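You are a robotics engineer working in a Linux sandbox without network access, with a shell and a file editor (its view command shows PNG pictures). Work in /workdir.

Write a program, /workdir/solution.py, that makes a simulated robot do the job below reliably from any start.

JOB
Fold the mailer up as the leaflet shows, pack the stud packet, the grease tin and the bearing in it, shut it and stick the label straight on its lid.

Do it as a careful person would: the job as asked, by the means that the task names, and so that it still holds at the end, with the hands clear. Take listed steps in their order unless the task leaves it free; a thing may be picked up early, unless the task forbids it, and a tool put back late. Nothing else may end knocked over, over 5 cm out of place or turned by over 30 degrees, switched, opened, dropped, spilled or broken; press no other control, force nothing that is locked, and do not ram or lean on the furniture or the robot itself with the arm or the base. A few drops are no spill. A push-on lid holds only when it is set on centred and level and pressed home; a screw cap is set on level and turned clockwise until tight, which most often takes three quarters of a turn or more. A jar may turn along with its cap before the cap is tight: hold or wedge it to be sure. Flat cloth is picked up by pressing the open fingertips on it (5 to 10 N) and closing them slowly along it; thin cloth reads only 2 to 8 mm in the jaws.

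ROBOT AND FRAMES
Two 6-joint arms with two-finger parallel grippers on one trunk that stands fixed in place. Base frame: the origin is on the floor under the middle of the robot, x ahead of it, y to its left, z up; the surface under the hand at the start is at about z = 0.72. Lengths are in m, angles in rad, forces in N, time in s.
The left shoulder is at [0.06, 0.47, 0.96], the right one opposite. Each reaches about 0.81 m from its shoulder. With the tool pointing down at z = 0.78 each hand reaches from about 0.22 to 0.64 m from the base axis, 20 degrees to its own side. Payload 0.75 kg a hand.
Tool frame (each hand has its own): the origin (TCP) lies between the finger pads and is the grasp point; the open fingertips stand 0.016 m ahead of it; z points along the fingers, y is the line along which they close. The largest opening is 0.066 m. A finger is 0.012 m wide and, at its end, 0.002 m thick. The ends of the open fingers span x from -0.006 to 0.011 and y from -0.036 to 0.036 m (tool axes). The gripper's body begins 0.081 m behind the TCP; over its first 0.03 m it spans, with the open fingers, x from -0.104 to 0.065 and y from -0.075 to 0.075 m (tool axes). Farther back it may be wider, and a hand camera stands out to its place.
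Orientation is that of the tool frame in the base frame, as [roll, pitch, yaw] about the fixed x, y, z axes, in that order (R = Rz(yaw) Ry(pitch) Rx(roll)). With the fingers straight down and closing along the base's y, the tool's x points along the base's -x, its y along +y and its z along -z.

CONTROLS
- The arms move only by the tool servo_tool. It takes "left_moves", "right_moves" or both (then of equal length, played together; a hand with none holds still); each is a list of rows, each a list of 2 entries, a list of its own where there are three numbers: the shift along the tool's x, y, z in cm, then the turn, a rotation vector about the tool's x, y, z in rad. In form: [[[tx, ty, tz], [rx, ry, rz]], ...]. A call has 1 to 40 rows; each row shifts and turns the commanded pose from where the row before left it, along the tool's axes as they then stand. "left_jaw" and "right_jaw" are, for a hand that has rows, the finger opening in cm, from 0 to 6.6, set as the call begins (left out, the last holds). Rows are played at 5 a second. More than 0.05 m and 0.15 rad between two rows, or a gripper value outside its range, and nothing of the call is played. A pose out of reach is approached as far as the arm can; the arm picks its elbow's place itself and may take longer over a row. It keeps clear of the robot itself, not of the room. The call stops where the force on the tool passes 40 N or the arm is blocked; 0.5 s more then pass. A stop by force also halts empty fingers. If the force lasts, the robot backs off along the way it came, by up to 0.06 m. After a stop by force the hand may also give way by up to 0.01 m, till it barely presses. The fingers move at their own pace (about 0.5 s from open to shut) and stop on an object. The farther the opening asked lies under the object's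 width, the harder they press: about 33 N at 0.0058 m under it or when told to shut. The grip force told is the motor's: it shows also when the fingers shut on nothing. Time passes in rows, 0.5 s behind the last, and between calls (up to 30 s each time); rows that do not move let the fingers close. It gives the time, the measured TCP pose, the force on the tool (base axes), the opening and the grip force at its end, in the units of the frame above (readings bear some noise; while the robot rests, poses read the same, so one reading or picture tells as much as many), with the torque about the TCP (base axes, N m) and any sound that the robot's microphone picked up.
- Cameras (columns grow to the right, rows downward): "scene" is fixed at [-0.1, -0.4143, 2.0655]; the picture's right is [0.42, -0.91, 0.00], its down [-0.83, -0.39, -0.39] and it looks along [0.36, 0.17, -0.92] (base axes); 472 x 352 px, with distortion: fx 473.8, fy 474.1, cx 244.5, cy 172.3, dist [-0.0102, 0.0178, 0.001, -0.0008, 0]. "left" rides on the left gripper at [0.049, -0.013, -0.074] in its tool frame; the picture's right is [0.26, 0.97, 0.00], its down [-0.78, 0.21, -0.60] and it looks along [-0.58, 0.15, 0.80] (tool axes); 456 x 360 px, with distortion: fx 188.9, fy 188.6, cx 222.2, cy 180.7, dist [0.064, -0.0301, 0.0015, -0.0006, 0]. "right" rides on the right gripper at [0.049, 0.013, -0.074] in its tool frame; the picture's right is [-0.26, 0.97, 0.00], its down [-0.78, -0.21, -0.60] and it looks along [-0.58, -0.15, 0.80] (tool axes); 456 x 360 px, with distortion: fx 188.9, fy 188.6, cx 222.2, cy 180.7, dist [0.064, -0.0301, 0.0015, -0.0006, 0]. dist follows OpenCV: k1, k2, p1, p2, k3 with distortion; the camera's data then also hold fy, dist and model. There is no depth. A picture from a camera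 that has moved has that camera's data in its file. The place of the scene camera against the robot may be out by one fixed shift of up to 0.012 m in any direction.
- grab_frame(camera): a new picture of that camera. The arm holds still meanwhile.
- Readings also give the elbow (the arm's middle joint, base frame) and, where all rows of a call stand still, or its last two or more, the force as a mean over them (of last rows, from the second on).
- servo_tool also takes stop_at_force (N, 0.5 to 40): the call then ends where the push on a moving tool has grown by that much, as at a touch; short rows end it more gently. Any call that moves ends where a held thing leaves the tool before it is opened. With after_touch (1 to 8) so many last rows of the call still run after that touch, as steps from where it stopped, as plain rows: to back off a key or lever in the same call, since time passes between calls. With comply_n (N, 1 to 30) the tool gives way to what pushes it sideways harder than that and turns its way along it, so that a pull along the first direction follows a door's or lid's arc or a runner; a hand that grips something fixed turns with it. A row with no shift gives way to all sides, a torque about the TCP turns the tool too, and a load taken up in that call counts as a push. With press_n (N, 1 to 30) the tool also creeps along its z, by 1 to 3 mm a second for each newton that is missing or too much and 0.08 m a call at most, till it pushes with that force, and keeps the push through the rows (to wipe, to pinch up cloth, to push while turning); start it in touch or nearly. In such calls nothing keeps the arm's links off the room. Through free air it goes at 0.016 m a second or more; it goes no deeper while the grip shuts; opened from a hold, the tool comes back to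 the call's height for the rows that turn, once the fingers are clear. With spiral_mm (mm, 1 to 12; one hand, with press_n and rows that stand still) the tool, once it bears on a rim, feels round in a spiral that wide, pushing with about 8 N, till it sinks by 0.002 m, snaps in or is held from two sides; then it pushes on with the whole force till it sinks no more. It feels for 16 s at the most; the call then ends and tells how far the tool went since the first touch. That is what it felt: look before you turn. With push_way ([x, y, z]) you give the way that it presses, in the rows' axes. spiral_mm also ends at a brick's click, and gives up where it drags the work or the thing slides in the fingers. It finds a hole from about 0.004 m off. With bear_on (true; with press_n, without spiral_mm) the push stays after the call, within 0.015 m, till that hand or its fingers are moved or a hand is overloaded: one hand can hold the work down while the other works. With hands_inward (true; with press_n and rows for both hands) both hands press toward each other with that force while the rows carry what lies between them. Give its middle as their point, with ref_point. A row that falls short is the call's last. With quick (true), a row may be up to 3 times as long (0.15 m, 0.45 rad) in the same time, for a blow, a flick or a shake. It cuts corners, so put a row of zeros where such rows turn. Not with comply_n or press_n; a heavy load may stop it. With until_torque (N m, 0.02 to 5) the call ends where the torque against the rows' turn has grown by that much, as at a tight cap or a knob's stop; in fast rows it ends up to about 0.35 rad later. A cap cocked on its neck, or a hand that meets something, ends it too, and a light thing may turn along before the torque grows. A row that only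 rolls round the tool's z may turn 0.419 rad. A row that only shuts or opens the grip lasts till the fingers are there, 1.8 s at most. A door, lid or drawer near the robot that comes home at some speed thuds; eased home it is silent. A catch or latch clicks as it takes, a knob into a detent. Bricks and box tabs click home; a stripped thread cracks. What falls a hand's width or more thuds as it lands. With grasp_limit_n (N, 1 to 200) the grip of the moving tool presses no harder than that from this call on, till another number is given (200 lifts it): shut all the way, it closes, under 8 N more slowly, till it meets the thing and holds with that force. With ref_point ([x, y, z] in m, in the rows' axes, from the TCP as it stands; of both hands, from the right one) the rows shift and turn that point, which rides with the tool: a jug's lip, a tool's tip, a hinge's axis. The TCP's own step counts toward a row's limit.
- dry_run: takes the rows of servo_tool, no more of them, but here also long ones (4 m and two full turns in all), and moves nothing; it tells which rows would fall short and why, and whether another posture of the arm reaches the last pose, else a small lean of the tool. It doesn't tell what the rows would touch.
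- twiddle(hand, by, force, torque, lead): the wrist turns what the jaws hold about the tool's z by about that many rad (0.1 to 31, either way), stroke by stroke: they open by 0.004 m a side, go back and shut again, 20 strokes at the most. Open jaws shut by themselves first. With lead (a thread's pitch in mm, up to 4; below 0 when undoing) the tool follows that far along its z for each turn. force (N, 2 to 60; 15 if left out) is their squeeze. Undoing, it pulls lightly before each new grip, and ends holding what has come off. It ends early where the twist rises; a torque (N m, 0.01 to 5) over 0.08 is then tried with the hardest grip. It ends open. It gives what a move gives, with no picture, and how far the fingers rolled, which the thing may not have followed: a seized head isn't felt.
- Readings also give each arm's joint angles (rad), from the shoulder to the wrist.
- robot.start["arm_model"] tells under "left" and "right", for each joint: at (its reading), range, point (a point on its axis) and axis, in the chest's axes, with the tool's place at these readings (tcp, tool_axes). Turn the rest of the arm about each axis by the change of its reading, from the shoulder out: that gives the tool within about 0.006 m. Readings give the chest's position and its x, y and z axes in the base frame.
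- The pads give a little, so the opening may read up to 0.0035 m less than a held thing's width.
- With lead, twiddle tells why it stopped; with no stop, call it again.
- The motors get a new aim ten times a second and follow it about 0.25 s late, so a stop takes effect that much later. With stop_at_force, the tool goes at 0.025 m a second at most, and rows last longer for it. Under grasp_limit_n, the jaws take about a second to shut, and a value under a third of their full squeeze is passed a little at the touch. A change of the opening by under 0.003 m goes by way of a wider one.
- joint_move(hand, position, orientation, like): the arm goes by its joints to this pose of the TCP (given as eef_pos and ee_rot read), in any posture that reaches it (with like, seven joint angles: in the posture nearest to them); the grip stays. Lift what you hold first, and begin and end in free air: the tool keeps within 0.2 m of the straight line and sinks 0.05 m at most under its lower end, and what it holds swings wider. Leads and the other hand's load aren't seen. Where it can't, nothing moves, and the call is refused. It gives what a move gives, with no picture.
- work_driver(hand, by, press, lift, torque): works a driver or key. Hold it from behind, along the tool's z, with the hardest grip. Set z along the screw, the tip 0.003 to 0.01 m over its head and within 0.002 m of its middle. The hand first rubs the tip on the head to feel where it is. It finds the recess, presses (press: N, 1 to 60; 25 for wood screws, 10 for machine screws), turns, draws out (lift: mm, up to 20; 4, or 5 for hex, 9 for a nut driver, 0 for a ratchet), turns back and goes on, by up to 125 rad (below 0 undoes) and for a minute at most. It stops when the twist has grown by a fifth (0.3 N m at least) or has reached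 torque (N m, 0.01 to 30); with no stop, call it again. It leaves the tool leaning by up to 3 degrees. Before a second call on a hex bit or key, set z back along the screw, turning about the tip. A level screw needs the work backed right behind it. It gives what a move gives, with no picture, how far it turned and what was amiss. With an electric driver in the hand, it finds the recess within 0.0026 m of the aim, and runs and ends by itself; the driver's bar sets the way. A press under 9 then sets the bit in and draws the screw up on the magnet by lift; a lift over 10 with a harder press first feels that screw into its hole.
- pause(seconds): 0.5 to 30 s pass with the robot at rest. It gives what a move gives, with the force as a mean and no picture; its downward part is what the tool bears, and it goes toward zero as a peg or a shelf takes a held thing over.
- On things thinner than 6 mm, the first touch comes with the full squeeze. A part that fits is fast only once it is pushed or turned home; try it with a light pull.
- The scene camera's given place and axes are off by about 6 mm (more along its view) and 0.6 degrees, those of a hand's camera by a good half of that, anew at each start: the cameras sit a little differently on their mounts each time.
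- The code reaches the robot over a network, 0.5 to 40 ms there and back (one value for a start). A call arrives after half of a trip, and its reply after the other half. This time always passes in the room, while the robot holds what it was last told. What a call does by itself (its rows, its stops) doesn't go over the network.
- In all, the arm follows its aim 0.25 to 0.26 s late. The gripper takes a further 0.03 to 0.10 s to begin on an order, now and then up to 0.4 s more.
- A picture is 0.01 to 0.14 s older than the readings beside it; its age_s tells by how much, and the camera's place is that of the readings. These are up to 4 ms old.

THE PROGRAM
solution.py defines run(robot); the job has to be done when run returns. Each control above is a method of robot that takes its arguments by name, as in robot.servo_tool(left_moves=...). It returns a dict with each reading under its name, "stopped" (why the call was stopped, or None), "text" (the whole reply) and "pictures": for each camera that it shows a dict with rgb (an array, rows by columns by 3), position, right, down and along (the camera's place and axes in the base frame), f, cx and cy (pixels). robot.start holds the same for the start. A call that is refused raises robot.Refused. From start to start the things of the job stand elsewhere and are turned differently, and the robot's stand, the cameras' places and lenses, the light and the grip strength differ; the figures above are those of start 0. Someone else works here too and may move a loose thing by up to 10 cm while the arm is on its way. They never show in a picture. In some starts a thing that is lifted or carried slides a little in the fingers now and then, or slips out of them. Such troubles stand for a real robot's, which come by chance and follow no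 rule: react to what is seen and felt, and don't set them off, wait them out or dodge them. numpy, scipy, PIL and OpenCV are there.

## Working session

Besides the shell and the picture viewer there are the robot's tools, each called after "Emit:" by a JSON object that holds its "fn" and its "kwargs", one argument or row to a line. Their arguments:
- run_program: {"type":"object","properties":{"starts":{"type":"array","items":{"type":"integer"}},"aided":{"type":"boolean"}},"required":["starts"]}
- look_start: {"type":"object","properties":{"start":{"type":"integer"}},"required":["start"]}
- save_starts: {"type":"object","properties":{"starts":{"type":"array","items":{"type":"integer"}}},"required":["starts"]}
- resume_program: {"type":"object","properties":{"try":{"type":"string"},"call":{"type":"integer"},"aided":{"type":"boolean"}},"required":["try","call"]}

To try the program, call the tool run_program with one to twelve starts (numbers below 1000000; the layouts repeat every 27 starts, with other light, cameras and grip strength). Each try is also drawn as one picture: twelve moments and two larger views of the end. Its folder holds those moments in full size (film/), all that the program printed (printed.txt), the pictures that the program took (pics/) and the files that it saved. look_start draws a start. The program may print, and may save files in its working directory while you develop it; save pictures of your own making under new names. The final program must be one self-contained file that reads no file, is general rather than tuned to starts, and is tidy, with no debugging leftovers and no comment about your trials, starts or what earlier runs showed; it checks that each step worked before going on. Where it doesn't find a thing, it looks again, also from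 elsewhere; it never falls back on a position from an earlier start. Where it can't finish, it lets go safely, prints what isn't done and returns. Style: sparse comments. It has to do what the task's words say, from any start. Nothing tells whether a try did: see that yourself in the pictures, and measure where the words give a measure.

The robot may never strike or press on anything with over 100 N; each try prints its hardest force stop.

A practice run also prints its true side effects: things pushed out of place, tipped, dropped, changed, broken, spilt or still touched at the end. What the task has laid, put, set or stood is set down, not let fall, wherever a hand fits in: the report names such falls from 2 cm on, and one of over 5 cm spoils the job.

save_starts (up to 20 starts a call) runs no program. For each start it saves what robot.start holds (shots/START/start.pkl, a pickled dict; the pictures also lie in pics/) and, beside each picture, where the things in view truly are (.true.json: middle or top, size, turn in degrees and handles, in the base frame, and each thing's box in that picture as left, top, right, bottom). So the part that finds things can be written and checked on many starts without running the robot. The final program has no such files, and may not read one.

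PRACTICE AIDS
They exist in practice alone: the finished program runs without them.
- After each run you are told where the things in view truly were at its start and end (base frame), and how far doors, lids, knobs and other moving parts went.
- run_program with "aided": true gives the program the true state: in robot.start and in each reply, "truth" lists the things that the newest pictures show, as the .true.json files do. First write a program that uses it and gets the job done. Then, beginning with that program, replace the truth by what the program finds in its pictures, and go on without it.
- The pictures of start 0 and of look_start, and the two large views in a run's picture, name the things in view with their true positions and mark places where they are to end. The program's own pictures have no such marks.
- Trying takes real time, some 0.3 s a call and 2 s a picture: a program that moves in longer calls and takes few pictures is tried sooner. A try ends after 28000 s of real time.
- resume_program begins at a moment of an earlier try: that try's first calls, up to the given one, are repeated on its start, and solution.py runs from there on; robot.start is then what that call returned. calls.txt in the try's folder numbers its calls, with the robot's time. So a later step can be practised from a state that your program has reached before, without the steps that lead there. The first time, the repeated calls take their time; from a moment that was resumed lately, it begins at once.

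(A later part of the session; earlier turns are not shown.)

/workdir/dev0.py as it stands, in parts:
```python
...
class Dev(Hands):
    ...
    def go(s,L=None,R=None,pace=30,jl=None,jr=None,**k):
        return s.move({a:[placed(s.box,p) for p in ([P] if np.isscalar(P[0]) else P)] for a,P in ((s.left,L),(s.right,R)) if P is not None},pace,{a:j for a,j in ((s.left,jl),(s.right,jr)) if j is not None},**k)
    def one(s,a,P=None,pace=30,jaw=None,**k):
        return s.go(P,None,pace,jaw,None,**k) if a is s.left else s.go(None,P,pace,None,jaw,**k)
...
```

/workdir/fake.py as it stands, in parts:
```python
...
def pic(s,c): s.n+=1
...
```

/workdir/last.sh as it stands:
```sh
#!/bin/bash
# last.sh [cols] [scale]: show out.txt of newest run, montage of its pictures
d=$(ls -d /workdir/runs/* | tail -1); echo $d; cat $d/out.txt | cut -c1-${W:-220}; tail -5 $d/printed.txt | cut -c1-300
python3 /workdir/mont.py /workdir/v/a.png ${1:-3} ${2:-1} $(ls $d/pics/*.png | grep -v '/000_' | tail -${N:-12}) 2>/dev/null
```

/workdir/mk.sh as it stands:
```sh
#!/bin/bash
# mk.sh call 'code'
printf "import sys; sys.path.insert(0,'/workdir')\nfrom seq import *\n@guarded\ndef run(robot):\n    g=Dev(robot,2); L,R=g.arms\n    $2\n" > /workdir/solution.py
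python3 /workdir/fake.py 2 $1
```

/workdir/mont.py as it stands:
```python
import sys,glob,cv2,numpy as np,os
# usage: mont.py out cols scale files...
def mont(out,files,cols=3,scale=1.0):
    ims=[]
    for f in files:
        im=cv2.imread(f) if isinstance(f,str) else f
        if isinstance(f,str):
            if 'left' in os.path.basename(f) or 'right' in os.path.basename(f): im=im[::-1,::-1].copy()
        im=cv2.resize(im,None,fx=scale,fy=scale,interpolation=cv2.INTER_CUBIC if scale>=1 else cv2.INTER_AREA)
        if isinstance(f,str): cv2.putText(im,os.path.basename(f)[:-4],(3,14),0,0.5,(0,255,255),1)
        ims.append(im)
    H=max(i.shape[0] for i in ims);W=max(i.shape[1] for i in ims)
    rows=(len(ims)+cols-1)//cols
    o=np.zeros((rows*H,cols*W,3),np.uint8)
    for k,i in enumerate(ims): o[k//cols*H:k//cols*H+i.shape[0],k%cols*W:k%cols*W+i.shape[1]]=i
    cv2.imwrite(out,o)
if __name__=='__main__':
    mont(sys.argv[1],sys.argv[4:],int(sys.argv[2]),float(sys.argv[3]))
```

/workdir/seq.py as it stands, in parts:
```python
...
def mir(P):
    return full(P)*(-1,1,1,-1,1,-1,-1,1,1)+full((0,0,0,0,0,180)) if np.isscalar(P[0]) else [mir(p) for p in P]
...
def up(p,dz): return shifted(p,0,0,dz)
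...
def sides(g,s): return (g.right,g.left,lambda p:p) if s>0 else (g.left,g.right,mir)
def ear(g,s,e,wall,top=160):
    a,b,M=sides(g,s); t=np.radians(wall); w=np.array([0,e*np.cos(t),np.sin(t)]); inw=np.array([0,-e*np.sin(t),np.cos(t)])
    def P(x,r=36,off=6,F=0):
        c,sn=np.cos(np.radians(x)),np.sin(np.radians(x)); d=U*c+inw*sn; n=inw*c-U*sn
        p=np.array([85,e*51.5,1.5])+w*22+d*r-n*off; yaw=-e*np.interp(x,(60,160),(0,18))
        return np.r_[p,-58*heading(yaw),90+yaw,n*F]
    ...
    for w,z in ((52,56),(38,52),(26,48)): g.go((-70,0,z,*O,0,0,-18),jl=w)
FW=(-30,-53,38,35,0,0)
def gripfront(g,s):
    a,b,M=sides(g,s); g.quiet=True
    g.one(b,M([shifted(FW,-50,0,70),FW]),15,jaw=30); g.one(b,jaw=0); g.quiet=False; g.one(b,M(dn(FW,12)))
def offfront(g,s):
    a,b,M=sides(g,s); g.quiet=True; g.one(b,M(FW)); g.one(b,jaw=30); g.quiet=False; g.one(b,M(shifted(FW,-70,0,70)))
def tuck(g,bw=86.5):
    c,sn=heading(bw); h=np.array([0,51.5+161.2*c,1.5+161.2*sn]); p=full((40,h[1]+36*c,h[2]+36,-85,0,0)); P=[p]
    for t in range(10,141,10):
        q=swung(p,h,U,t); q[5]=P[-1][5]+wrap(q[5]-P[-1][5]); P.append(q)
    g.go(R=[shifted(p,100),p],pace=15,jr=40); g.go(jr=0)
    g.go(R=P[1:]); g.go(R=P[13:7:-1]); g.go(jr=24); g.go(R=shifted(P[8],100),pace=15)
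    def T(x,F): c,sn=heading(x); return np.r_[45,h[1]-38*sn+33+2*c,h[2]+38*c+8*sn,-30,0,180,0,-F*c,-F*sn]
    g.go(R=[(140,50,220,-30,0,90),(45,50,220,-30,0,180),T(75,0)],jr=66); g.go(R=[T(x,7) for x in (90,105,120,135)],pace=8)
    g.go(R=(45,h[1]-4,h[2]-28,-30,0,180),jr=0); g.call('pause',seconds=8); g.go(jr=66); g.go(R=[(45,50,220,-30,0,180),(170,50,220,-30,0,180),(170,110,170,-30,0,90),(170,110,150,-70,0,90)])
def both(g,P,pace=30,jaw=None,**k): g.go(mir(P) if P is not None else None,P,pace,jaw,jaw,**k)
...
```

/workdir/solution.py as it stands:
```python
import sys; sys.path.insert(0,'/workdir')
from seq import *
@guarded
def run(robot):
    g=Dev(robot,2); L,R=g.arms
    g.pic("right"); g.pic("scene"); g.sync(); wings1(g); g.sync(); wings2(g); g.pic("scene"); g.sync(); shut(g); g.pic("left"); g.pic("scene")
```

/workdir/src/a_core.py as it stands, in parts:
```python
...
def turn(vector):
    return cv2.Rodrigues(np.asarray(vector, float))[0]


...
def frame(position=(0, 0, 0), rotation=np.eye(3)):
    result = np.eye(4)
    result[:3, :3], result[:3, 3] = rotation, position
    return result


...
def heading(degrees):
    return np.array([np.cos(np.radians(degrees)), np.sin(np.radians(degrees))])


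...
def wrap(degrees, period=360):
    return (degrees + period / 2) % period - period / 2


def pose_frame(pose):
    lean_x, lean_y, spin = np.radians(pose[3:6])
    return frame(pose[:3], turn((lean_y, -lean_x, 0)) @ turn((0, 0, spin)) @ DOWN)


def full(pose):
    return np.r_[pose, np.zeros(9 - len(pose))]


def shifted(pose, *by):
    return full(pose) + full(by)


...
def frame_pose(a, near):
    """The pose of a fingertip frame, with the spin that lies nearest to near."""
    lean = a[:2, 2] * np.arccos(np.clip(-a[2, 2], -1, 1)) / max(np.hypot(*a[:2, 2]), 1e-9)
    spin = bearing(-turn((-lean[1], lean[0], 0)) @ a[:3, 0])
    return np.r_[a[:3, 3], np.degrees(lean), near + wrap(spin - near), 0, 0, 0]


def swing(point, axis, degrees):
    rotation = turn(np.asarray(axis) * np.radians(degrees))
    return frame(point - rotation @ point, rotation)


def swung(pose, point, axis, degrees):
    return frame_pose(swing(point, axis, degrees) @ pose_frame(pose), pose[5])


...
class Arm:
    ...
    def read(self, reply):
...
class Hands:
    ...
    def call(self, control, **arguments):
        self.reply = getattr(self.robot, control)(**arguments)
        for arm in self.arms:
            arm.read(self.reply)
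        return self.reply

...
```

```bash
cd /workdir && cat >> seq.py <<'E'
LH=np.array([0,55.2,62.4])
def lidp(l,p):
    """p relative to the lid hinge with the lid upright; lid tilted forward by l"""
    p=shifted(p,*LH); q=p
    for x in np.linspace(0,l,4)[1:]:
        n=swung(p,LH,U,x); n[5]=q[5]+wrap(n[5]-q[5]); q=n
    q[6:]=turn(U*np.radians(l))@p[6:]; return q
def A(g,n): return g.T['mailer '+n]['now']
def lam(g): return A(g,'lid')+A(g,'back wall')-90
def tuckb(g,back=-58,dwell=1):
    h=LH+(0,0,100.3); p=full((40,h[1],h[2]+36,-85,0,0)); last=[0]
    def P(t,l,du=0):
        q=frame_pose(swing(LH,U,l)@swing(h,U,t)@pose_frame(p),last[0]); last[0]=q[5]; return shifted(q,du)
    g.go(R=[P(0,-3.5,100),P(0,-3.5)],pace=15,jr=40); g.go(jr=0)
    g.go(R=[P(125*k,-3.5+(back+3.5)*k) for k in np.linspace(0,1,11)[1:]],pace=15); g.call('pause',seconds=3)
    g.go(R=[P(125-55*k,back*(1-.5*k)) for k in np.linspace(0,1,6)[1:]],pace=15); g.go(jr=24); g.go(R=P(70,back/2,100),pace=15)
    l=back/2
    def T(x,F): c,sn=heading(x); return lidp(l,np.r_[45,-38*sn+33+2*c,100.3+38*c+8*sn,-30,0,180,0,-F*c,-F*sn])
    g.go(R=[(140,100,220,-30,0,90),lidp(l,(45,-5,160,-30,0,180)),T(70,0)],jr=66); g.go(R=[T(x,7) for x in (90,105,120,135)],pace=8)
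    g.go(R=lidp(l,(45,-4,72,-30,0,180)),jr=0); g.call('pause',seconds=dwell); g.go(jr=66); g.go(R=[lidp(l,(45,-10,160,-30,0,180)),(170,100,200,-30,0,180),(170,110,170,-30,0,90)])
def wingb(g,s,top=150,l=None):
    a,b,M=sides(g,s); l=lam(g) if l is None else l
    def P(x,r=38,off=6,F=0):
        c,sn=heading(x); d=np.array([c,-sn,0]); n=np.array([-sn,-c,0]); yaw=-np.interp(x,(60,160),(0,18))
        return lidp(l,np.r_[(77,0,38)+d*r-n*off+V*n[1]*F*2.5,-62*heading(yaw),90+yaw,n*F])
    g.quiet=True; g.one(a,M([up(P(0,80,20),10),P(0,38,18)]),20,jaw=0); g.quiet=False
    for xs in ((0,15,30),(45,60),(75,90),(105,120),(135,top)): g.one(a,M([P(x,F=4.5*(x>0)) for x in xs]),8)
    g.call('pause',seconds=3)
    g.one(a,M([P(top-20,F=3),P(top-45,F=1),P(90,off=10),P(70,off=20),up(P(70,off=60),10)]),15)
def shutb(g):
    def S(l,s=80,off=5,F=0): q=lidp(l,(0,off,s,0,0,0,0,-F,0)); q[3:6]=50,np.interp(l,(-30,60),(-25,0)),90; return q
    l=lam(g); g.go([shifted(S(l,off=30),-130),S(l,off=20)],pace=20,jl=0)
    for ls in ((l,-10,0),(10,20),(30,40),(50,)): g.go([S(x,F=4*(x>l)) for x in ls],pace=8)
    g.quiet=True; g.go(R=mir(FW)); g.go(jr=24); g.quiet=False; g.go(R=mir([shifted(FW,-25,0,35),shifted(FW,-130,-20,60)])); g.pic('right')
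    for ls in ((58,),(64,),(70,),(80,),(90,)): g.go([S(x,F=4) for x in ls],pace=8)
    g.go(S(90,F=12)); g.go([S(90),S(90,off=15)],pace=4); g.go(shifted(S(90,off=90),-100))
E
./mk.sh 174 'g.pic("right"); g.pic("scene"); g.sync(); gripfront(g,1); g.sync(); tuckb(g); g.pic("scene"); wingb(g,1); g.pic("scene"); offfront(g,1); g.go(mir([(170,0,150,-30,0,180),(170,110,170,-30,0,90)]),[(170,0,150,-50,0,90),(170,-53,150,-35,0,90),(150,-53,130,-35,0,180)]); gripfront(g,-1); g.pic("scene"); g.sync(); wingb(g,-1); g.pic("scene"); shutb(g); g.pic("right"); g.pic("scene")'
```

```text
EXC Failed("the right hand can't reach [459.  -3. 206. -24.  32.  75.   0.   0.   0.]") [('run', 66), ('run', 6), ('tuckb', 150), ('go', 40), ('move', 234), ('plan', 226)]
dry ok
```

```bash
cd /workdir && Q=1 python3 fake.py 2 174
```

```text
177 left (282 82 38 -1 -35 -91 0 0 0) (50 29 120 79 23 -111)
178 left (282 82 38 -1 -35 -91 0 0 0) (50 29 120 79 23 -111)
179 left (282 82 38 -1 -35 -91 0 0 -12) (50 29 120 79 23 -111)
180 right (397 10 198 1 85 -94 0 0 0) (38 37 102 119 61 37)
181 right (397 10 198 1 85 -94 0 0 0) (38 37 102 119 61 37)
182 right (440 9 130 9 88 -29 0 0 0) (36 51 93 125 65 -40)
184 right (413 10 177 6 86 -53 0 0 0) (38 41 101 124 62 -12)
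185 right (413 10 177 6 86 -53 0 0 0) (38 41 101 124 62 -12)
186 right (412 -90 177 6 86 -53 0 0 0) (25 35 114 115 71 -16)
EXC Failed("the right hand can't reach [459.  -3. 206. -24.  32.  75.   0.   0.   0.]") [('run', 66), ('run', 6), ('tuckb', 150), ('go', 40), ('move', 234), ('plan', 226)]
dry ok
```

```bash
cd /workdir && python3 - <<'E'
s=open('seq.py').read(); i=s.index('def tuckb'); j=s.index('def wingb')
s=s[:i]+s[i:j].replace('-30,0,','-58,0,').replace('np.r_[45,','np.r_[30,').replace('(45,-4,72','(30,-4,72').replace('(45,-5,160','(45,-5,145').replace('(45,-10,160','(45,-10,145')+s[j:]
open('seq.py','w').write(s)
E
python3 fake.py 2 174
```

```text
dry ok
```

Emit:
{"fn": "resume_program", "kwargs": {
  "try": "042_start2",
  "call": 174,
  "aided": true
}}

```text
start 2: the program ran to its end; ended at 476 s after 64 calls; force stops 0; side effects: none; picture: runs/046_start2/film.png
truly, at the start (base frame, m): mailer middle [0.304, -0.015, 0.721], turned -96.0 degrees; stud packet middle [0.252, 0.296, 0.728], turned -146.0 degrees; mailer inside top [0.308, -0.015, 0.723], turned -96.0 degrees; grease tin middle [0.475, 0.259, 0.728], turned -122.0 degrees; bearing middle [0.42, 0.137, 0.728], turned 145.0 degrees; label middle [0.411, -0.496, 0.795], turned -84.0 degrees; mailer right back ear middle [0.373, -0.131, 0.721], turned to 0.0 degrees (shut 90.0, open 0.0); mailer right lid wing middle [0.455, -0.131, 0.721], turned to 0.0 degrees (shut 90.0, open 0.0); mailer right wall top middle [0.288, -0.167, 0.721], turned to -0.0 degrees (shut 90.0, open 0.0); mailer right inner wall middle [0.284, -0.2, 0.721], turned to -0.0 degrees (shut 90.0, open 0.0); mailer right outer wall middle [0.291, -0.133, 0.721], turned to -0.0 degrees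 (shut 90.0, open 0.0); mailer back wall middle [0.386, -0.024, 0.721], turned to -0.0 degrees (shut 90.0, open 0.0); mailer left inner wall middle [0.324, 0.17, 0.721], turned to -0.0 degrees (shut 90.0, open 0.0); mailer lid middle [0.466, -0.032, 0.721], turned to -0.0 degrees (shut 90.0, open 0.0); mailer left wall top middle [0.321, 0.137, 0.721], turned to -0.0 degrees (shut 90.0, open 0.0); mailer right front ear middle [0.213, -0.113, 0.721], turned to -0.0 degrees (shut 90.0, open 0.0)
truly, at the end (base frame, m): mailer middle [0.267, 0.022, 0.721], turned -57.0 degrees; stud packet middle [0.252, 0.257, 0.728], turned -160.0 degrees; mailer inside top [0.27, 0.024, 0.723], turned -57.0 degrees; grease tin middle [0.525, 0.334, 0.728], turned -32.0 degrees; bearing middle [0.57, 0.287, 0.728], turned -125.0 degrees; label middle [0.411, -0.496, 0.795], turned -84.0 degrees; mailer right wall top middle [0.313, -0.05, 0.783], turned to 88.0 degrees (shut 90.0, open 0.0); mailer right outer wall middle [0.315, -0.053, 0.752], turned to 89.6 degrees (shut 90.0, open 0.0); mailer right inner wall middle [0.311, -0.046, 0.753], turned to 91.3 degrees (shut 90.0, open 0.0); mailer left lid wing middle [0.243, 0.1, 0.829], turned to 87.1 degrees (shut 90.0, open 0.0); mailer right lid wing middle [0.364, -0.031, 0.833], turned to -26.4 degrees (shut 90.0, open 0.0); mailer front wall middle [0.224, -0.005, 0.752], turned to 91.2 degrees (shut 90.0, open 0.0); mailer lid middle [0.304, 0.046, 0.832], turned to 6.2 degrees (shut 90.0, open 0.0); mailer tuck flap middle [0.277, 0.028, 0.889], turned to 66.9 degrees (shut 90.0, open 0.0); mailer left wall top middle [0.221, 0.094, 0.783], turned to 85.9 degrees (shut 90.0, open 0.0); mailer left inner wall middle [0.223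, 0.091, 0.753], turned to 93.4 degrees (shut 90.0, open 0.0)
truly, parts that move: mailer right back ear turns from 90 (shut) to 0 (open) degrees: 0 at the start, 0 to 0 on the way, 0 at the end; mailer right lid wing turns from 90 (shut) to 0 (open) degrees: 0 at the start, -57.9 to 37.5 on the way, -26.4 at the end; mailer right wall top turns from 90 (shut) to 0 (open) degrees: -0 at the start, -0 to 88.1 on the way, 88 at the end; mailer right inner wall turns from 90 (shut) to 0 (open) degrees: -0 at the start, -0 to 92.2 on the way, 91.3 at the end; mailer right outer wall turns from 90 (shut) to 0 (open) degrees: -0 at the start, -0 to 89.6 on the way, 89.6 at the end; mailer back wall turns from 90 (shut) to 0 (open) degrees: -0 at the start, -0 to 91.3 on the way, 91.3 at the end; mailer left inner wall turns from 90 (shut) to 0 (open) degrees: -0 at the start, -0 to 93.4 on the way, 93.4 at the end; mailer lid turns from 90 (shut) to 0 (open) degrees: -0 at the start, -47.1 to 29.9 on the way, 6.2 at the end
```

```bash
cd /workdir && N=6 ./last.sh 3 1
```

```text
/workdir/runs/046_start2
resumed at 174 (0.1 -0.1 -0.3 0.2 -0.3 -0.1 0.0)
  pic 175 right fw=87 liw=93 llw=-2 low=90 lwt=86 rlw=3 row=90 rwt=87
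  pic 176 scene riw=92
#179 L(-30 -53 38) e(2 1 -1) F(-2 0 11) o2 bw=86  
#180 R(40 64 198) e(1 2 0) F(4 -3 2) o40   
#181 R(40 64 198) e(0 2 -1) F(4 -4 3) o2   
#182 R(40 107 130) e(-2 0 5) F(4 -5 6) o2 M(-1 2 1) bw=83 l=-47 rlw=-5 tf=120  
#183 M(-1 2 1)  
#184 R(40 80 177) e(-1 2 0) F(-4 4 0) o2 l=-21 rlw=-1 tf=70  
#185 R(40 80 177) e(-1 2 0) F(1 0 0) o24   
#186 R(140 80 177) e(1 2 -2) F(-2 3 -4) o24   
#187 R(30 112 169) e(3 2 -2) F(2 -4 1)   
#188 R(30 98 129) e(6 4 -11) F(4 -4 3) bw=88 l=-0 tf=68  
#189 R(30 87 127) e(1 2 -4) F(-4 4 -3) l=-8  
#190   
#191 R(30 87 127) e(1 2 -4) F(-3 5 -4) M(0 1 0)t3 fw=91 l=1  
#192 R(170 110 170) e(0 2 -1) F(0 -4 1) M(0 1 0)t2 bw=89 l=-8  
  pic 193 scene M(0 1 0)t2
#195 R(113 37 103) e(-1 0 -2) F(0 5 -3) M(1 0 0)t3 bw=91 l=1 rlw=21  
#196 R(101 25 105) e(0 4 0) F(0 5 -3) M(1 0 0)t3 l=3 rlw=38  
#197 R(83 23 105) e(4 12 2) F(1 5 -2) M(1 0 -1)t3 l=14 rlw=29  
#198 R(63 31 104) e(6 13 2) F(6 -1 3) M(1 0 -1)t3 rlw=22  
#199 R(47 46 102) e(6 15 2) F(5 -2 2) M(1 0 0)t3 l=9 rlw=27  
#200 M(1 0 -1)t3  
#201 R(146 46 112) e(1 3 -2) F(-2 3 -3) M(5 -6 -4)t2 l=3 rlw=16  
  pic 202 scene M(5 -6 -4)t2
#205 L(-100 -53 108) e(1 -1 -2) F(2 2 -2) o30 M(3 -6 -2)  
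#206 L(-170 110 170) e(0 -1 -1) F(0 -4 1) o30 R(150 -53 130) e(1 3 0) F(3 -2 1) M(3 -6 -2)  
#209 R(30 -53 38) e(0 3 2) F(6 -2 14) o2 M(-11 2 -1) l=1  
  pic 210 scene M(-11 2 -1)
#212 L(-113 31 100) e(2 -4 -3) F(-2 5 -2) M(-1 0 0)t1 llw=31  
#213 L(-101 19 99) e(2 -3 -2) F(-1 3 -3) M(-1 0 0)t1 llw=56 l=9  
#214 L(-83 16 99) e(2 -3 -1) F(-1 2 -2) llw=87 l=5  
#215 L(-63 24 99) e(1 1 1) F(-5 -3 3) llw=129 l=-2  
#216 L(-47 40 100) e(-1 4 0) F(-3 -4 3) llw=153 l=-4  
#217   
#218 L(-146 39 110) e(1 -1 -2) F(1 0 -2) bw=83 llw=87  
  pic 219 scene 
#220 L(0 90 137) e(2 -1 1) F(-3 -3 2) l=-1  
#221 L(0 60 142) e(4 -7 -3) F(3 7 -2) bw=86 l=10  
#222 L(0 33 139) e(0 2 -2) F(1 8 1) bw=91 l=14 rlw=5  
#223 L(0 8 127) e(-6 13 5) F(0 9 4) M(-6 -5 4) l=22 rlw=-28  
#224 L(0 -3 118) e(-5 15 9) F(-1 7 7) M(-6 -5 4) l=30 rlw=-58  
#227 R(160 -73 98) e(-2 3 1) F(-3 1 -2) o24 M(16 -60 44) l=6 rlw=-26  
  pic 228 right M(17 -60 44)
#229 L(0 -10 109) e(1 -5 1) F(0 2 1) M(19 -63 43)  
#230 L(0 -15 102) e(-1 -6 -8) F(-1 1 1) M(25 -65 40)  
#231 L(0 -18 94) e(-2 -5 -8) F(0 2 2) M(28 -65 39)  
#232 L(0 -23 81) e(-3 -2 -7) F(0 2 2) M(32 -66 38)  
#233 L(0 -25 67) e(-3 -2 -6) F(0 1 3) M(36 -67 37)  
#234 L(0 -25 67) e(-6 -6 -16) F(-1 1 1) M(38 -68 35)  
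#235 L(0 -25 77) e(-1 -3 -3) F(2 3 -3) M(41 -69 35)  
#236 L(-100 -25 152) e(1 -2 -1) F(1 2 -3) M(41 -69 35)  
  pic 237 right M(41 -69 35)
  pic 238 scene M(41 -69 35)
```

```bash
cd /workdir
python3 - <<'E'
s=open('seq.py').read()
s=s.replace("g.call('pause',seconds=8); g.go(jr=66); g.go(R=[(45,50,220,-30,0,180),(170,50,220,-30,0,180),(170,110,170,-30,0,90),(170,110,150,-70,0,90)])","g.go(jr=66); g.go(R=[(45,50,220,-30,0,180),(170,50,220,-30,0,180),(170,110,170,-30,0,90)])")
s=s.replace("def P(x,r=38,off=6,F=0):\n        c,sn=heading(x); d=np.array([c,-sn,0])","def P(x,r=36,off=6,F=0):\n        c,sn=heading(x); d=np.array([c,-sn,0])")
s=s.replace("return lidp(l,np.r_[(77,0,38)+d*r-n*off+V*n[1]*F*2.5,-62*heading(yaw),90+yaw,n*F])","return np.r_[(77,57+F/4.5*np.interp(x,(0,30,60,90,120,150),(-10,-18,-16,-10,-1,6)),100)+d*r-n*off,-62*heading(yaw),90+yaw,n*F]")
s=s.replace("for xs in ((0,15,30),(45,60),(75,90),(105,120),(135,top))","for xs in ((0,15,30),(45,60),(75,90),(105,120,135,top))")
open('seq.py','w').write(s)
E
sed -i 's/tuckb(g)/tuck(g)/' solution.py; python3 fake.py 2 174
```

```text
dry ok
```

Emit:
{"fn": "resume_program", "kwargs": {
  "try": "042_start2",
  "call": 174,
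  "aided": true
}}

```text
start 2: the program ran to its end; ended at 472 s after 60 calls; force stops 0; side effects: none; picture: runs/047_start2/film.png
truly, at the start (base frame, m): mailer middle [0.304, -0.015, 0.721], turned -96.0 degrees; stud packet middle [0.252, 0.296, 0.728], turned -146.0 degrees; mailer inside top [0.308, -0.015, 0.723], turned -96.0 degrees; grease tin middle [0.475, 0.259, 0.728], turned -122.0 degrees; bearing middle [0.42, 0.137, 0.728], turned 145.0 degrees; label middle [0.411, -0.496, 0.795], turned -84.0 degrees; mailer right back ear middle [0.373, -0.131, 0.721], turned to 0.0 degrees (shut 90.0, open 0.0); mailer right lid wing middle [0.455, -0.131, 0.721], turned to 0.0 degrees (shut 90.0, open 0.0); mailer right wall top middle [0.288, -0.167, 0.721], turned to -0.0 degrees (shut 90.0, open 0.0); mailer right inner wall middle [0.284, -0.2, 0.721], turned to -0.0 degrees (shut 90.0, open 0.0); mailer right outer wall middle [0.291, -0.133, 0.721], turned to -0.0 degrees (shut 90.0, open 0.0); mailer back wall middle [0.386, -0.024, 0.721], turned to -0.0 degrees (shut 90.0, open 0.0); mailer left inner wall middle [0.324, 0.17, 0.721], turned to -0.0 degrees (shut 90.0, open 0.0); mailer lid middle [0.466, -0.032, 0.721], turned to -0.0 degrees (shut 90.0, open 0.0); mailer left wall top middle [0.321, 0.137, 0.721], turned to -0.0 degrees (shut 90.0, open 0.0); mailer right front ear middle [0.213, -0.113, 0.721], turned to -0.0 degrees (shut 90.0, open 0.0)
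truly, at the end (base frame, m): mailer middle [0.262, 0.016, 0.721], turned -63.0 degrees; stud packet middle [0.252, 0.257, 0.728], turned -160.0 degrees; mailer inside top [0.266, 0.018, 0.723], turned -63.0 degrees; grease tin middle [0.525, 0.334, 0.728], turned -32.0 degrees; bearing middle [0.57, 0.287, 0.728], turned -125.0 degrees; label middle [0.411, -0.496, 0.795], turned -84.0 degrees; mailer right wall top middle [0.301, -0.06, 0.783], turned to 86.8 degrees (shut 90.0, open 0.0); mailer right lid wing middle [0.348, -0.052, 0.832], turned to -5.3 degrees (shut 90.0, open 0.0); mailer right outer wall middle [0.303, -0.063, 0.752], turned to 89.6 degrees (shut 90.0, open 0.0); mailer right inner wall middle [0.299, -0.056, 0.753], turned to 92.5 degrees (shut 90.0, open 0.0); mailer left lid wing middle [0.245, 0.096, 0.829], turned to 85.2 degrees (shut 90.0, open 0.0); mailer lid middle [0.301, 0.036, 0.832], turned to 6.6 degrees (shut 90.0, open 0.0); mailer front wall middle [0.217, -0.007, 0.752], turned to 91.2 degrees (shut 90.0, open 0.0); mailer tuck flap middle [0.271, 0.021, 0.886], turned to 70.9 degrees (shut 90.0, open 0.0); mailer left wall top middle [0.223, 0.092, 0.783], turned to 85.7 degrees (shut 90.0, open 0.0); mailer left inner wall middle [0.225, 0.088, 0.753], turned to 93.6 degrees (shut 90.0, open 0.0)
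truly, parts that move: mailer right back ear turns from 90 (shut) to 0 (open) degrees: 0 at the start, 0 to 0 on the way, 0 at the end; mailer right lid wing turns from 90 (shut) to 0 (open) degrees: 0 at the start, -18.5 to 3.3 on the way, -5.3 at the end; mailer right wall top turns from 90 (shut) to 0 (open) degrees: -0 at the start, -0 to 87.3 on the way, 86.8 at the end; mailer right inner wall turns from 90 (shut) to 0 (open) degrees: -0 at the start, -0 to 92.5 on the way, 92.5 at the end; mailer right outer wall turns from 90 (shut) to 0 (open) degrees: -0 at the start, -0 to 89.6 on the way, 89.6 at the end; mailer back wall turns from 90 (shut) to 0 (open) degrees: -0 at the start, -0 to 91.3 on the way, 91.3 at the end; mailer left inner wall turns from 90 (shut) to 0 (open) degrees: -0 at the start, -0 to 93.6 on the way, 93.6 at the end; mailer lid turns from 90 (shut) to 0 (open) degrees: -0 at the start, -3.5 to 18.6 on the way, 6.6 at the end
```

```bash
cd /workdir && N=6 ./last.sh 3 1
```

```text
/workdir/runs/047_start2
resumed at 174 (0.1 -0.1 -0.3 0.2 -0.3 -0.1 0.0)
  pic 175 right fw=87 liw=93 llw=-2 low=90 lwt=86 rlw=3 row=90 rwt=87
  pic 176 scene riw=92
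#179 L(-30 -53 38) e(2 1 -1) F(-3 -1 13) o2 bw=86  
#180 R(40 64 198) e(1 2 0) F(3 -4 1) o40   
#181 R(40 64 198) e(1 2 0) F(5 -3 2) o2 tf=4  
#182 R(40 37 136) e(-2 -4 -2) F(2 -5 3) o2 M(-1 3 1)t1 bw=84 l=7 rlw=-18 tf=136  
#183 R(40 26 171) e(0 -1 -3) F(-4 2 0) o2 M(-1 2 0) l=4 rlw=-5 tf=81  
#184 R(40 26 171) e(0 -1 -3) F(-3 1 -3) o24 M(0 2 0) l=1 tf=74  
#185 R(140 26 171) e(1 1 -3) F(-2 2 -4) o24 M(0 2 0)  
#186 R(45 58 180) e(-1 1 1) F(0 -1 2) M(0 2 0)  
#187 R(45 66 141) e(5 7 -2) F(3 -6 2) M(0 2 0) l=-3 tf=133  
#188 R(45 57 134) e(2 5 4) F(-2 3 2) o5 M(-1 3 1) l=6 tf=172  
#189 R(45 57 134) e(1 3 4) F(-2 3 1) M(-1 3 1) l=2 tf=126  
#190 R(170 110 170) e(0 2 1) F(2 -5 0) M(-1 3 1)  
  pic 191 scene M(-1 3 1)
#193 R(111 26 100) e(-4 -10 -3) F(-2 5 -4) M(-1 3 1) rlw=-3 tf=90  
#194 R(100 13 100) e(-4 -7 -1) F(-2 4 -3) M(-1 3 1)  
#195 R(83 11 100) e(-3 -3 1) F(0 3 -3) M(-1 3 1)  
#196 R(49 40 100) e(3 9 3) F(4 -1 1) M(-1 3 1)  
#197 M(-1 3 1)  
#198 R(146 44 110) e(1 1 -2) F(-3 3 -4) M(-1 3 1)  
  pic 199 scene M(-1 3 1)
#202 L(-100 -53 108) e(3 0 -2) F(2 2 -2) o30 M(0 3 1)  
#203 L(-170 110 170) e(-1 -1 0) F(-2 -3 0) o30 R(150 -53 130) e(1 2 1) F(2 -1 1) M(0 3 1)  
#206 R(30 -53 38) e(0 3 2) F(5 -1 15) o2 M(-1 3 0)  
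  pic 207 scene M(-1 3 0)
#209 L(-111 26 100) e(2 -5 -3) F(0 5 -4) M(0 0 0)t2 bw=91 fw=91 llw=40  
#210 L(-100 13 100) e(2 -4 -3) F(-1 5 -3) M(0 -1 0)t3 llw=60  
#211 L(-83 11 100) e(3 -5 -2) F(-1 2 -2) M(0 -1 0)t2 llw=87 l=1  
#212 L(-49 40 100) e(1 2 0) F(-3 -5 2) llw=150 l=-4  
#213   
#214 L(-146 44 110) e(1 -2 -2) F(1 0 -4) bw=83 llw=86 l=-0  
  pic 215 scene 
#216 L(0 85 139) e(1 -3 1) F(-4 -5 1)   
#217 L(0 60 142) e(4 -8 -4) F(3 7 -2) bw=88 l=6  
#218 L(0 33 139) e(0 -1 -2) F(2 7 0) M(0 -1 0)t2 bw=91 l=13 tf=79  
#219 L(0 8 127) e(-5 20 13) F(0 10 9) M(-4 -5 3)t3 rlw=-7 tf=77  
#220 L(0 -3 118) e(-7 31 23) F(-3 13 17) M(-5 -7 4)t2 l=16 tf=75  
#223 R(160 -73 98) e(0 2 3) F(-3 3 -1) o24 M(10 -65 41) l=6 rlw=-5 tf=71  
  pic 224 right M(10 -65 41)
#225 L(0 -10 109) e(2 -4 1) F(0 2 1) M(13 -67 39)  
#226 L(0 -15 102) e(0 -5 -8) F(1 2 2) M(19 -69 36)  
#227 L(0 -18 94) e(-1 -5 -8) F(0 0 2) M(23 -70 34)  
#228 L(0 -23 81) e(-2 -3 -7) F(1 2 2) M(28 -72 32)  
#229 L(0 -25 67) e(-2 -4 -7) F(0 0 2) M(33 -73 30)  
#230 L(0 -25 67) e(-6 -8 -17) F(0 0 2) M(36 -75 28)  
#231 L(0 -25 77) e(-1 -4 -5) F(1 1 -3) M(36 -75 28)  
#232 L(-100 -25 152) e(3 -1 -2) F(1 2 -2) M(36 -75 28)  
  pic 233 right M(36 -75 28)
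  pic 234 scene M(36 -75 28)
```

```bash
cd /workdir && python3 - <<'E'
import cv2,glob,numpy as np
fs=sorted(glob.glob('runs/047_start2/pics/*scene.png'))[-5:]
print(fs)
ims=[cv2.resize(cv2.imread(f)[100:220,140:270],None,fx=3,fy=3,interpolation=cv2.INTER_CUBIC) for f in fs[:4]]
cv2.imwrite('v/a.png',np.hstack(ims))
E
```

```text
['runs/047_start2/pics/240_scene.png', 'runs/047_start2/pics/248_scene.png', 'runs/047_start2/pics/256_scene.png', 'runs/047_start2/pics/264_scene.png', 'runs/047_start2/pics/283_scene.png']
```

View /workdir/v/a.png

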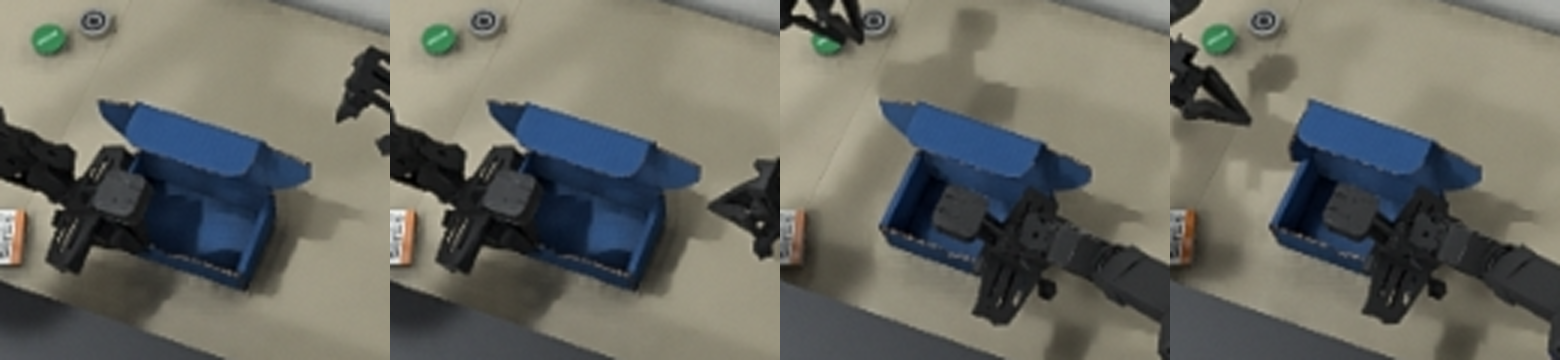

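```bash
cd /workdir
python3 - <<'E'
s=open('seq.py').read()
s=s.replace("M([up(P(0,80,20),10),P(0,38,18)]),20,jaw=0); g.quiet=False\n    for xs in ((0,15,30),(45,60),(75,90),(105,120,135,top))","M([up(P(0,80,38),10),P(0,34,34)]),20,jaw=0); g.quiet=False\n    for xs in ((0,15,30,45,60),(75,90,105,120,135,top))")
s+='''
def spanning(a,b,beta,near,force=(0,0,0)):
    y=(a-b)/np.linalg.norm(a-b); m=np.cross(U,y); c,sn=heading(beta); z=-(c*m+sn*U)
    p=frame_pose(frame((a+b)/2+5*sn*m,np.c_[np.cross(-y,z),-y,z]),near); p[6:]=force; return p
def roof(l,tf,N=0,F=0,out=0,r=33,s=45.5,du=0,vh=53):
    h=np.array([8+du,vh,62.4]); c,sn=heading(l); es=np.array([0,-sn,c]); en=np.array([0,-c,-sn]); ct,st=heading(tf)
    a=h+s*es-1.5*en; b=h+(100.3+r*ct+1.5*st)*es+(r*st-1.5*ct)*en
    return shifted(spanning(a,b,50,180,F*en-N*es),*(out*(es-en))),np.linalg.norm(a-b)
def shutc(g):
    P=lambda *a,**k:roof(*a,**k)[0]
    g.go(R=[P(-5,90,out=25,du=130),P(-5,90,out=25)],jr=66); g.go(R=[P(-5,90,vh=57),P(0,95,5,2)],pace=5)
    g.go(R=P(5,115,9,4),jr=roof(0,115)[1],pace=4); g.pic('left')
    for ls in ((15,25),(35,45),(55,),(62,),(68,)): g.go(R=[P(l,115,np.interp(l,(10,60),(10,2)),4.5) for l in ls],pace=6)
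    def E(l,F):
        c,sn=heading(l); a=np.array([8,53-45.5*sn+1.5*c,62.4+45.5*c+1.5*sn]); return spanning(a,a+66*np.r_[0,-heading(-10)],50,180,(0,0,-F))
    g.go(R=E(70,10),jr=66,pace=3); g.pic('left')
    for l,F in ((80,12),(90,15),(90,25)): g.go(R=E(l,F),pace=3)
    g.go(R=[E(90,0),up(E(90,0),20)],pace=3); g.go(R=shifted(E(90,0),130,0,80))
'''
open('seq.py','w').write(s)
E
./mk.sh 174 'g.pic("right"); g.pic("scene"); g.sync(); gripfront(g,1); g.sync(); g.quiet=True; tuck(g); g.pic("scene"); wingb(g,1); g.pic("scene"); offfront(g,1); g.go(mir([(170,0,150,-30,0,180),(170,110,170,-30,0,90)]),[(170,0,150,-50,0,90),(170,-53,150,-35,0,90),(150,-53,130,-35,0,180)]); gripfront(g,-1); g.pic("scene"); g.sync(); wingb(g,-1); offfront(g,-1); g.go(mir((190,20,130,-62,0,90)),(160,-20,150,-50,0,180),jl=66); g.pic("scene"); g.pic("left"); g.sync(); shutc(g); g.pic("left"); g.pic("scene")'
```

```text
dry ok
```

Emit:
{"fn": "resume_program", "kwargs": {
  "try": "042_start2",
  "call": 174,
  "aided": true
}}

```text
start 2: the program ran to its end; ended at 456 s after 42 calls; force stops 0; side effects: none; picture: runs/048_start2/film.png
truly, at the start (base frame, m): mailer middle [0.304, -0.015, 0.721], turned -96.0 degrees; stud packet middle [0.252, 0.296, 0.728], turned -146.0 degrees; mailer inside top [0.308, -0.015, 0.723], turned -96.0 degrees; grease tin middle [0.475, 0.259, 0.728], turned -122.0 degrees; bearing middle [0.42, 0.137, 0.728], turned 145.0 degrees; label middle [0.411, -0.496, 0.795], turned -84.0 degrees; mailer right back ear middle [0.373, -0.131, 0.721], turned to 0.0 degrees (shut 90.0, open 0.0); mailer right lid wing middle [0.455, -0.131, 0.721], turned to 0.0 degrees (shut 90.0, open 0.0); mailer right wall top middle [0.288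, -0.167, 0.721], turned to -0.0 degrees (shut 90.0, open 0.0); mailer right inner wall middle [0.284, -0.2, 0.721], turned to -0.0 degrees (shut 90.0, open 0.0); mailer right outer wall middle [0.291, -0.133, 0.721], turned to -0.0 degrees (shut 90.0, open 0.0); mailer back wall middle [0.386, -0.024, 0.721], turned to -0.0 degrees (shut 90.0, open 0.0); mailer left inner wall middle [0.324, 0.17, 0.721], turned to -0.0 degrees (shut 90.0, open 0.0); mailer lid middle [0.466, -0.032, 0.721], turned to -0.0 degrees (shut 90.0, open 0.0); mailer left wall top middle [0.321, 0.137, 0.721], turned to -0.0 degrees (shut 90.0, open 0.0); mailer right front ear middle [0.213, -0.113, 0.721], turned to -0.0 degrees (shut 90.0, open 0.0)
truly, at the end (base frame, m): mailer middle [0.334, 0.049, 0.721], turned -87.0 degrees; stud packet middle [0.252, 0.257, 0.728], turned -160.0 degrees; mailer inside top [0.338, 0.049, 0.723], turned -87.0 degrees; grease tin middle [0.525, 0.334, 0.728], turned -32.0 degrees; bearing middle [0.57, 0.287, 0.728], turned -125.0 degrees; label middle [0.411, -0.496, 0.795], turned -84.0 degrees; mailer left lid wing middle [0.386, 0.151, 0.832], turned to 9.8 degrees (shut 90.0, open 0.0); mailer right lid wing middle [0.376, -0.03, 0.832], turned to 80.4 degrees (shut 90.0, open 0.0); mailer right wall top middle [0.338, -0.036, 0.783], turned to 78.9 degrees (shut 90.0, open 0.0); mailer left wall top middle [0.33, 0.134, 0.783], turned to 79.0 degrees (shut 90.0, open 0.0); mailer right front ear middle [0.304, -0.037, 0.754], turned to 89.6 degrees (shut 90.0, open 0.0); mailer right outer wall middle [0.338, -0.039, 0.752], turned to 89.5 degrees (shut 90.0, open 0.0); mailer left back ear middle [0.364, 0.136, 0.754], turned to 89.6 degrees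 (shut 90.0, open 0.0); mailer left outer wall middle [0.33, 0.138, 0.752], turned to 89.6 degrees (shut 90.0, open 0.0); mailer right inner wall middle [0.338, -0.032, 0.754], turned to 100.3 degrees (shut 90.0, open 0.0); mailer left inner wall middle [0.33, 0.131, 0.754], turned to 100.2 degrees (shut 90.0, open 0.0)
truly, parts that move: mailer right back ear turns from 90 (shut) to 0 (open) degrees: 0 at the start, 0 to 0 on the way, 0 at the end; mailer right lid wing turns from 90 (shut) to 0 (open) degrees: 0 at the start, -18.4 to 141.9 on the way, 80.4 at the end; mailer right wall top turns from 90 (shut) to 0 (open) degrees: -0 at the start, -0 to 87.3 on the way, 78.9 at the end; mailer right inner wall turns from 90 (shut) to 0 (open) degrees: -0 at the start, -0 to 100.3 on the way, 100.3 at the end; mailer right outer wall turns from 90 (shut) to 0 (open) degrees: -0 at the start, -0 to 89.6 on the way, 89.5 at the end; mailer back wall turns from 90 (shut) to 0 (open) degrees: -0 at the start, -0 to 91.3 on the way, 81.4 at the end; mailer left inner wall turns from 90 (shut) to 0 (open) degrees: -0 at the start, -0 to 100.2 on the way, 100.2 at the end; mailer lid turns from 90 (shut) to 0 (open) degrees: -0 at the start, -5.6 to 20.8 on the way, 8.4 at the end
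```

```bash
cd /workdir && N=6 ./last.sh 3 1
```

```text
/workdir/runs/048_start2
resumed at 174 (0.1 -0.1 -0.3 0.2 -0.3 -0.1 0.0)
  pic 175 right fw=87 liw=93 llw=-2 low=90 lwt=86 rlw=3 row=90 rwt=87
  pic 176 scene riw=92
#179 L(-30 -53 38) e(2 1 -1) F(-3 -1 13) o2 bw=86  
  pic 191 scene M(-1 2 1) bw=83 rlw=-5
#193 R(100 13 100) e(0 -2 -2) F(0 4 -4) M(0 1 0)t3 bw=91 fw=91 l=4 rlw=60 tf=90  
#194 R(49 40 100) e(1 4 3) F(2 -4 3) bw=83 fw=89 l=-6 rlw=141  
#195   
#196 R(146 44 110) e(1 2 -2) F(-2 3 -4) l=0 rlw=80  
  pic 197 scene 
#200 L(-100 -53 108) e(0 -1 -2) F(3 2 -2) o30 M(2 2 0)  
#201 L(-170 110 170) e(0 0 0) F(-1 -3 0) o30 R(150 -53 130) e(1 2 0) F(4 -2 0) M(2 2 0)  
#204 R(30 -53 38) e(-6 5 11) F(3 -3 18) o2 M(0 0 2)t10 fw=82 l=19 rlw=106  
  pic 205 scene M(0 0 2)t10
#207 L(-100 13 100) e(5 -9 -3) F(1 3 -4) M(0 0 0)t10 liw=97 llw=13 lwt=82 riw=97 rwt=82  
#208 L(-49 40 100) e(-1 6 1) F(-3 -2 3) M(0 0 0)t9 llw=10  
#209 M(0 0 0)t9 liw=99 lwt=80 l=21 riw=100 rwt=80  
#210 L(-146 44 110) e(0 0 -1) F(2 0 -3) M(0 0 0)t9 bw=81  
#213 R(100 -53 108) e(0 2 0) F(-3 2 -3) o30 M(1 -1 2) rlw=80  
#214 L(-190 20 130) e(1 -2 -2) F(1 2 -4) R(160 -20 150) e(2 3 0) F(-2 4 -2) o30 M(1 -1 2) l=8  
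  pic 215 scene M(1 -1 2)
  pic 216 left M(1 -1 2) lbe=90 rfe=90
EXC Failed("the right hand can't reach [409.  45. 162. -47.  56.  61.   0.   0.   0.]") [('run', 66), ('run', 6), ('shutc', 178), ('go', 40), ('move', 234), ('plan', 226)]
```

View /workdir/v/a.png

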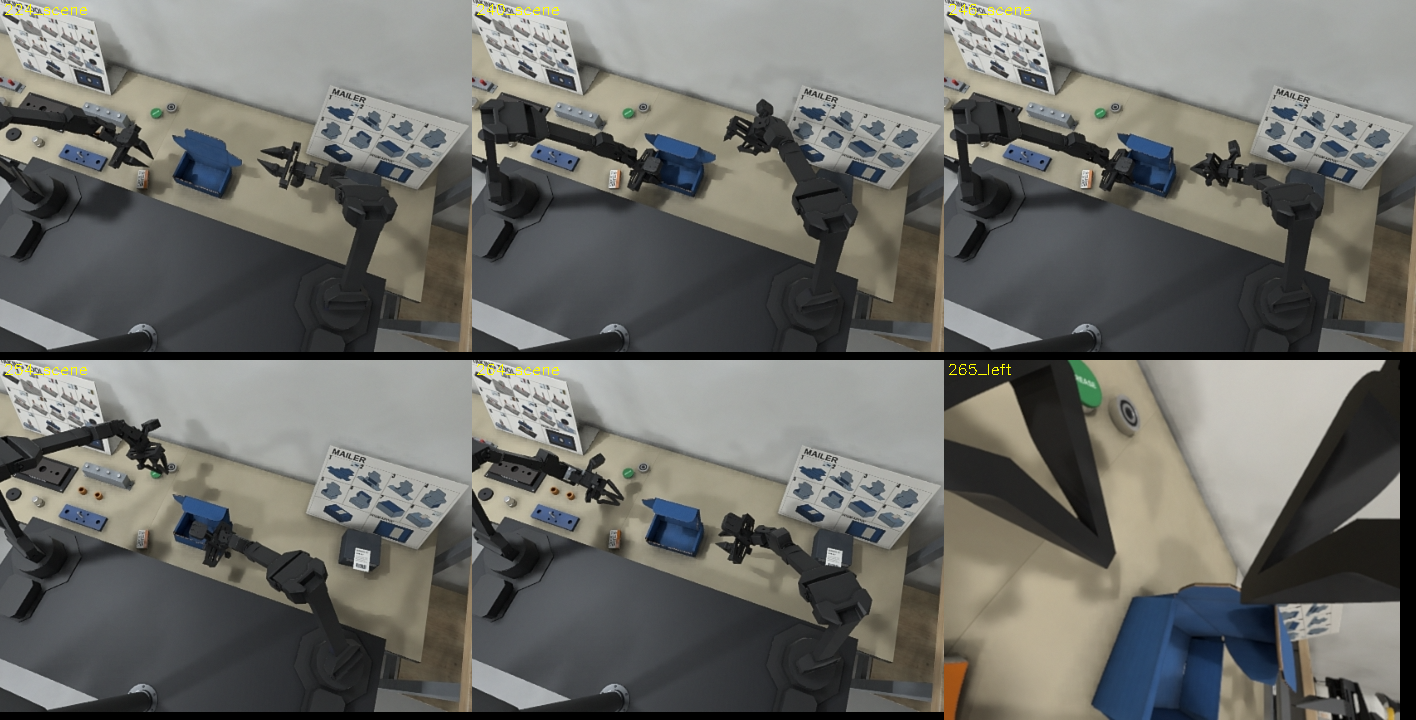

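```bash
cd /workdir && python3 - <<'E'
s=open('seq.py').read()
s=s.replace("FW=(-30,-53,38,35,0,0)","FW=(0,-54,38,28,5,0)")
s=s.replace("M([shifted(FW,-50,0,70),FW]),15,jaw=30)","M([shifted(FW,-150,-15,80,0,10),shifted(FW,-25,-8,50,0,10),shifted(FW,-10,-2,20,0,10),FW]),20,jaw=26)")
s=s.replace("g.one(b,jaw=30); g.quiet=False; g.one(b,M(shifted(FW,-70,0,70)))","g.one(b,jaw=22); g.quiet=False; g.one(b,M([shifted(FW,-10,-2,20,0,10),shifted(FW,-25,-8,50,0,10),shifted(FW,-150,-15,80,0,10)]))")
i=s.index('def shutc')
t=s[i:].replace('def shutc(g):','def shutc(g,s=-1):\n    a,b,M=sides(g,s); go=lambda R=None,jr=None,pace=30:g.one(a,M(R),pace,jr)').replace('g.go(','go(').replace("g.pic('left')","g.pic(b.name)")
open('seq.py','w').write(s[:i]+t)
E
./mk.sh 174 'g.pic("right"); g.pic("scene"); g.sync(); gripfront(g,1); g.sync(); g.quiet=True; tuck(g); g.pic("scene"); wingb(g,1); offfront(g,1); g.go(mir([(170,0,150,-30,0,180),(170,110,170,-30,0,90)]),[(170,0,150,-50,0,90),(170,-73,150,-35,0,90),(170,-73,130,-35,0,180)]); gripfront(g,-1); g.pic("scene"); g.sync(); wingb(g,-1); offfront(g,-1); g.go(mir((170,60,170,-50,0,180)),[(190,-50,130,-40,0,90),(190,0,130,-62,0,90)],jr=66); g.pic("scene"); g.pic("right"); g.sync(); shutc(g); g.pic("right"); g.pic("scene")'
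```

```text
joint jump left (272 202 121 11 -32 -91 0 0 0) (47 -2 144 46 12 -84) (6 -1 1 -18 -7 21)
joint jump left (278 62 58 15 -28 -91 0 0 0) (59 27 117 37 10 -63) (-2 3 -3 32 5 -32)
joint jump left (279 57 48 10 -28 -91 0 0 0) (62 25 120 5 5 -31) (2 -3 3 -32 -5 32)
joint jump right (261 -104 122 11 30 89 0 0 0) (62 9 129 -3 10 -26) (4 1 -1 -34 -3 35)
dry ok
```

```bash
cd /workdir && sed -i 's/FW=(0,-54,38,28,5,0)/FW=(-15,-54,38,12,5,0)/; s/shifted(FW,-150,-15,80,0,10)/shifted(FW,-150,-25,70,0,3)/g; s/shifted(FW,-25,-8,50,0,10)/shifted(FW,-10,-8,45,0,3)/g; s/shifted(FW,-10,-2,20,0,10)/shifted(FW,-5,-2,25,0,3)/g' seq.py; sed -i 's/(170,-73,150,-35,0,90),(170,-73,130,-35,0,180)/(170,-20,130,-10,0,90),(170,-73,110,-10,0,180)/; s/mir(\[(170,0,150,-30,0,180),/mir([(170,60,150,-20,0,180),/; s/(190,-50,130,-40,0,90)/(190,30,130,-30,0,90)/' solution.py; Q=1 python3 fake.py 2 174 | grep -v "^1[89]\|^20[5-9]"
```

```text
177 left (280 67 38 5 -12 -91 0 0 0) (61 32 104 1 32 -28)
178 left (280 67 38 5 -12 -91 0 0 0) (61 32 104 1 32 -28)
179 left (280 67 38 5 -12 -91 0 0 -12) (61 32 104 1 32 -28)
200 left (447 219 170 -1 -30 -1 0 0 0) (20 20 98 33 57 6)
200 right (258 -118 110 0 10 89 0 0 0) (58 15 114 8 42 -38)
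201 right (280 37 38 5 12 89 0 0 0) (67 44 79 1 43 -24)
202 right (280 37 38 5 12 89 0 0 0) (67 44 79 1 43 -24)
203 right (280 37 38 5 12 89 0 0 -12) (67 44 79 1 43 -24)
210 right (280 37 38 5 12 89 0 0 0) (67 44 79 1 43 -24)
211 right (280 37 38 5 12 89 0 0 0) (67 44 79 1 43 -24)
212 right (252 -113 108 8 12 89 0 0 0) (63 13 118 -3 34 -25)
213 left (397 220 170 -1 -50 -91 0 0 0) (14 15 118 62 57 -114)
213 right (331 -139 130 1 62 -1 0 0 0) (27 21 132 102 52 -61)
216 left (408 58 162 -45 -58 -59 0 0 0) (28 55 63 69 92 -45)
217 left (375 58 137 -41 -56 -63 -2 0 -5) (30 49 77 68 84 -57)
218 left (370 58 130 -35 -54 -68 -3 0 -9) (31 45 83 66 77 -65)
220 left (348 59 120 -21 -51 -78 -1 0 -9) (35 35 98 68 60 -84)
221 left (330 59 103 -7 -50 -87 0 0 -6) (40 29 112 80 42 -109)
222 left (324 59 93 1 -50 -92 0 0 -5) (43 27 117 94 34 -129)
223 left (321 59 85 6 -50 -95 0 0 -5) (46 27 121 109 31 -147)
224 left (319 59 78 10 -51 -98 0 0 -5) (47 28 123 123 31 -164)
225 left (313 59 89 -8 -50 -86 0 0 -10) (41 30 114 84 42 -112)
227 left (311 59 81 -8 -50 -86 0 0 -12) (42 31 114 86 42 -114)
228 left (310 59 73 -8 -50 -86 0 0 -15) (42 32 114 87 42 -116)
229 left (310 59 73 -8 -50 -86 0 0 -25) (42 32 114 87 42 -116)
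230 left (310 59 93 -8 -50 -86 0 0 0) (42 29 115 84 42 -111)
231 left (312 189 153 -8 -50 -86 0 0 0) (23 11 129 68 54 -110)
dry ok
```

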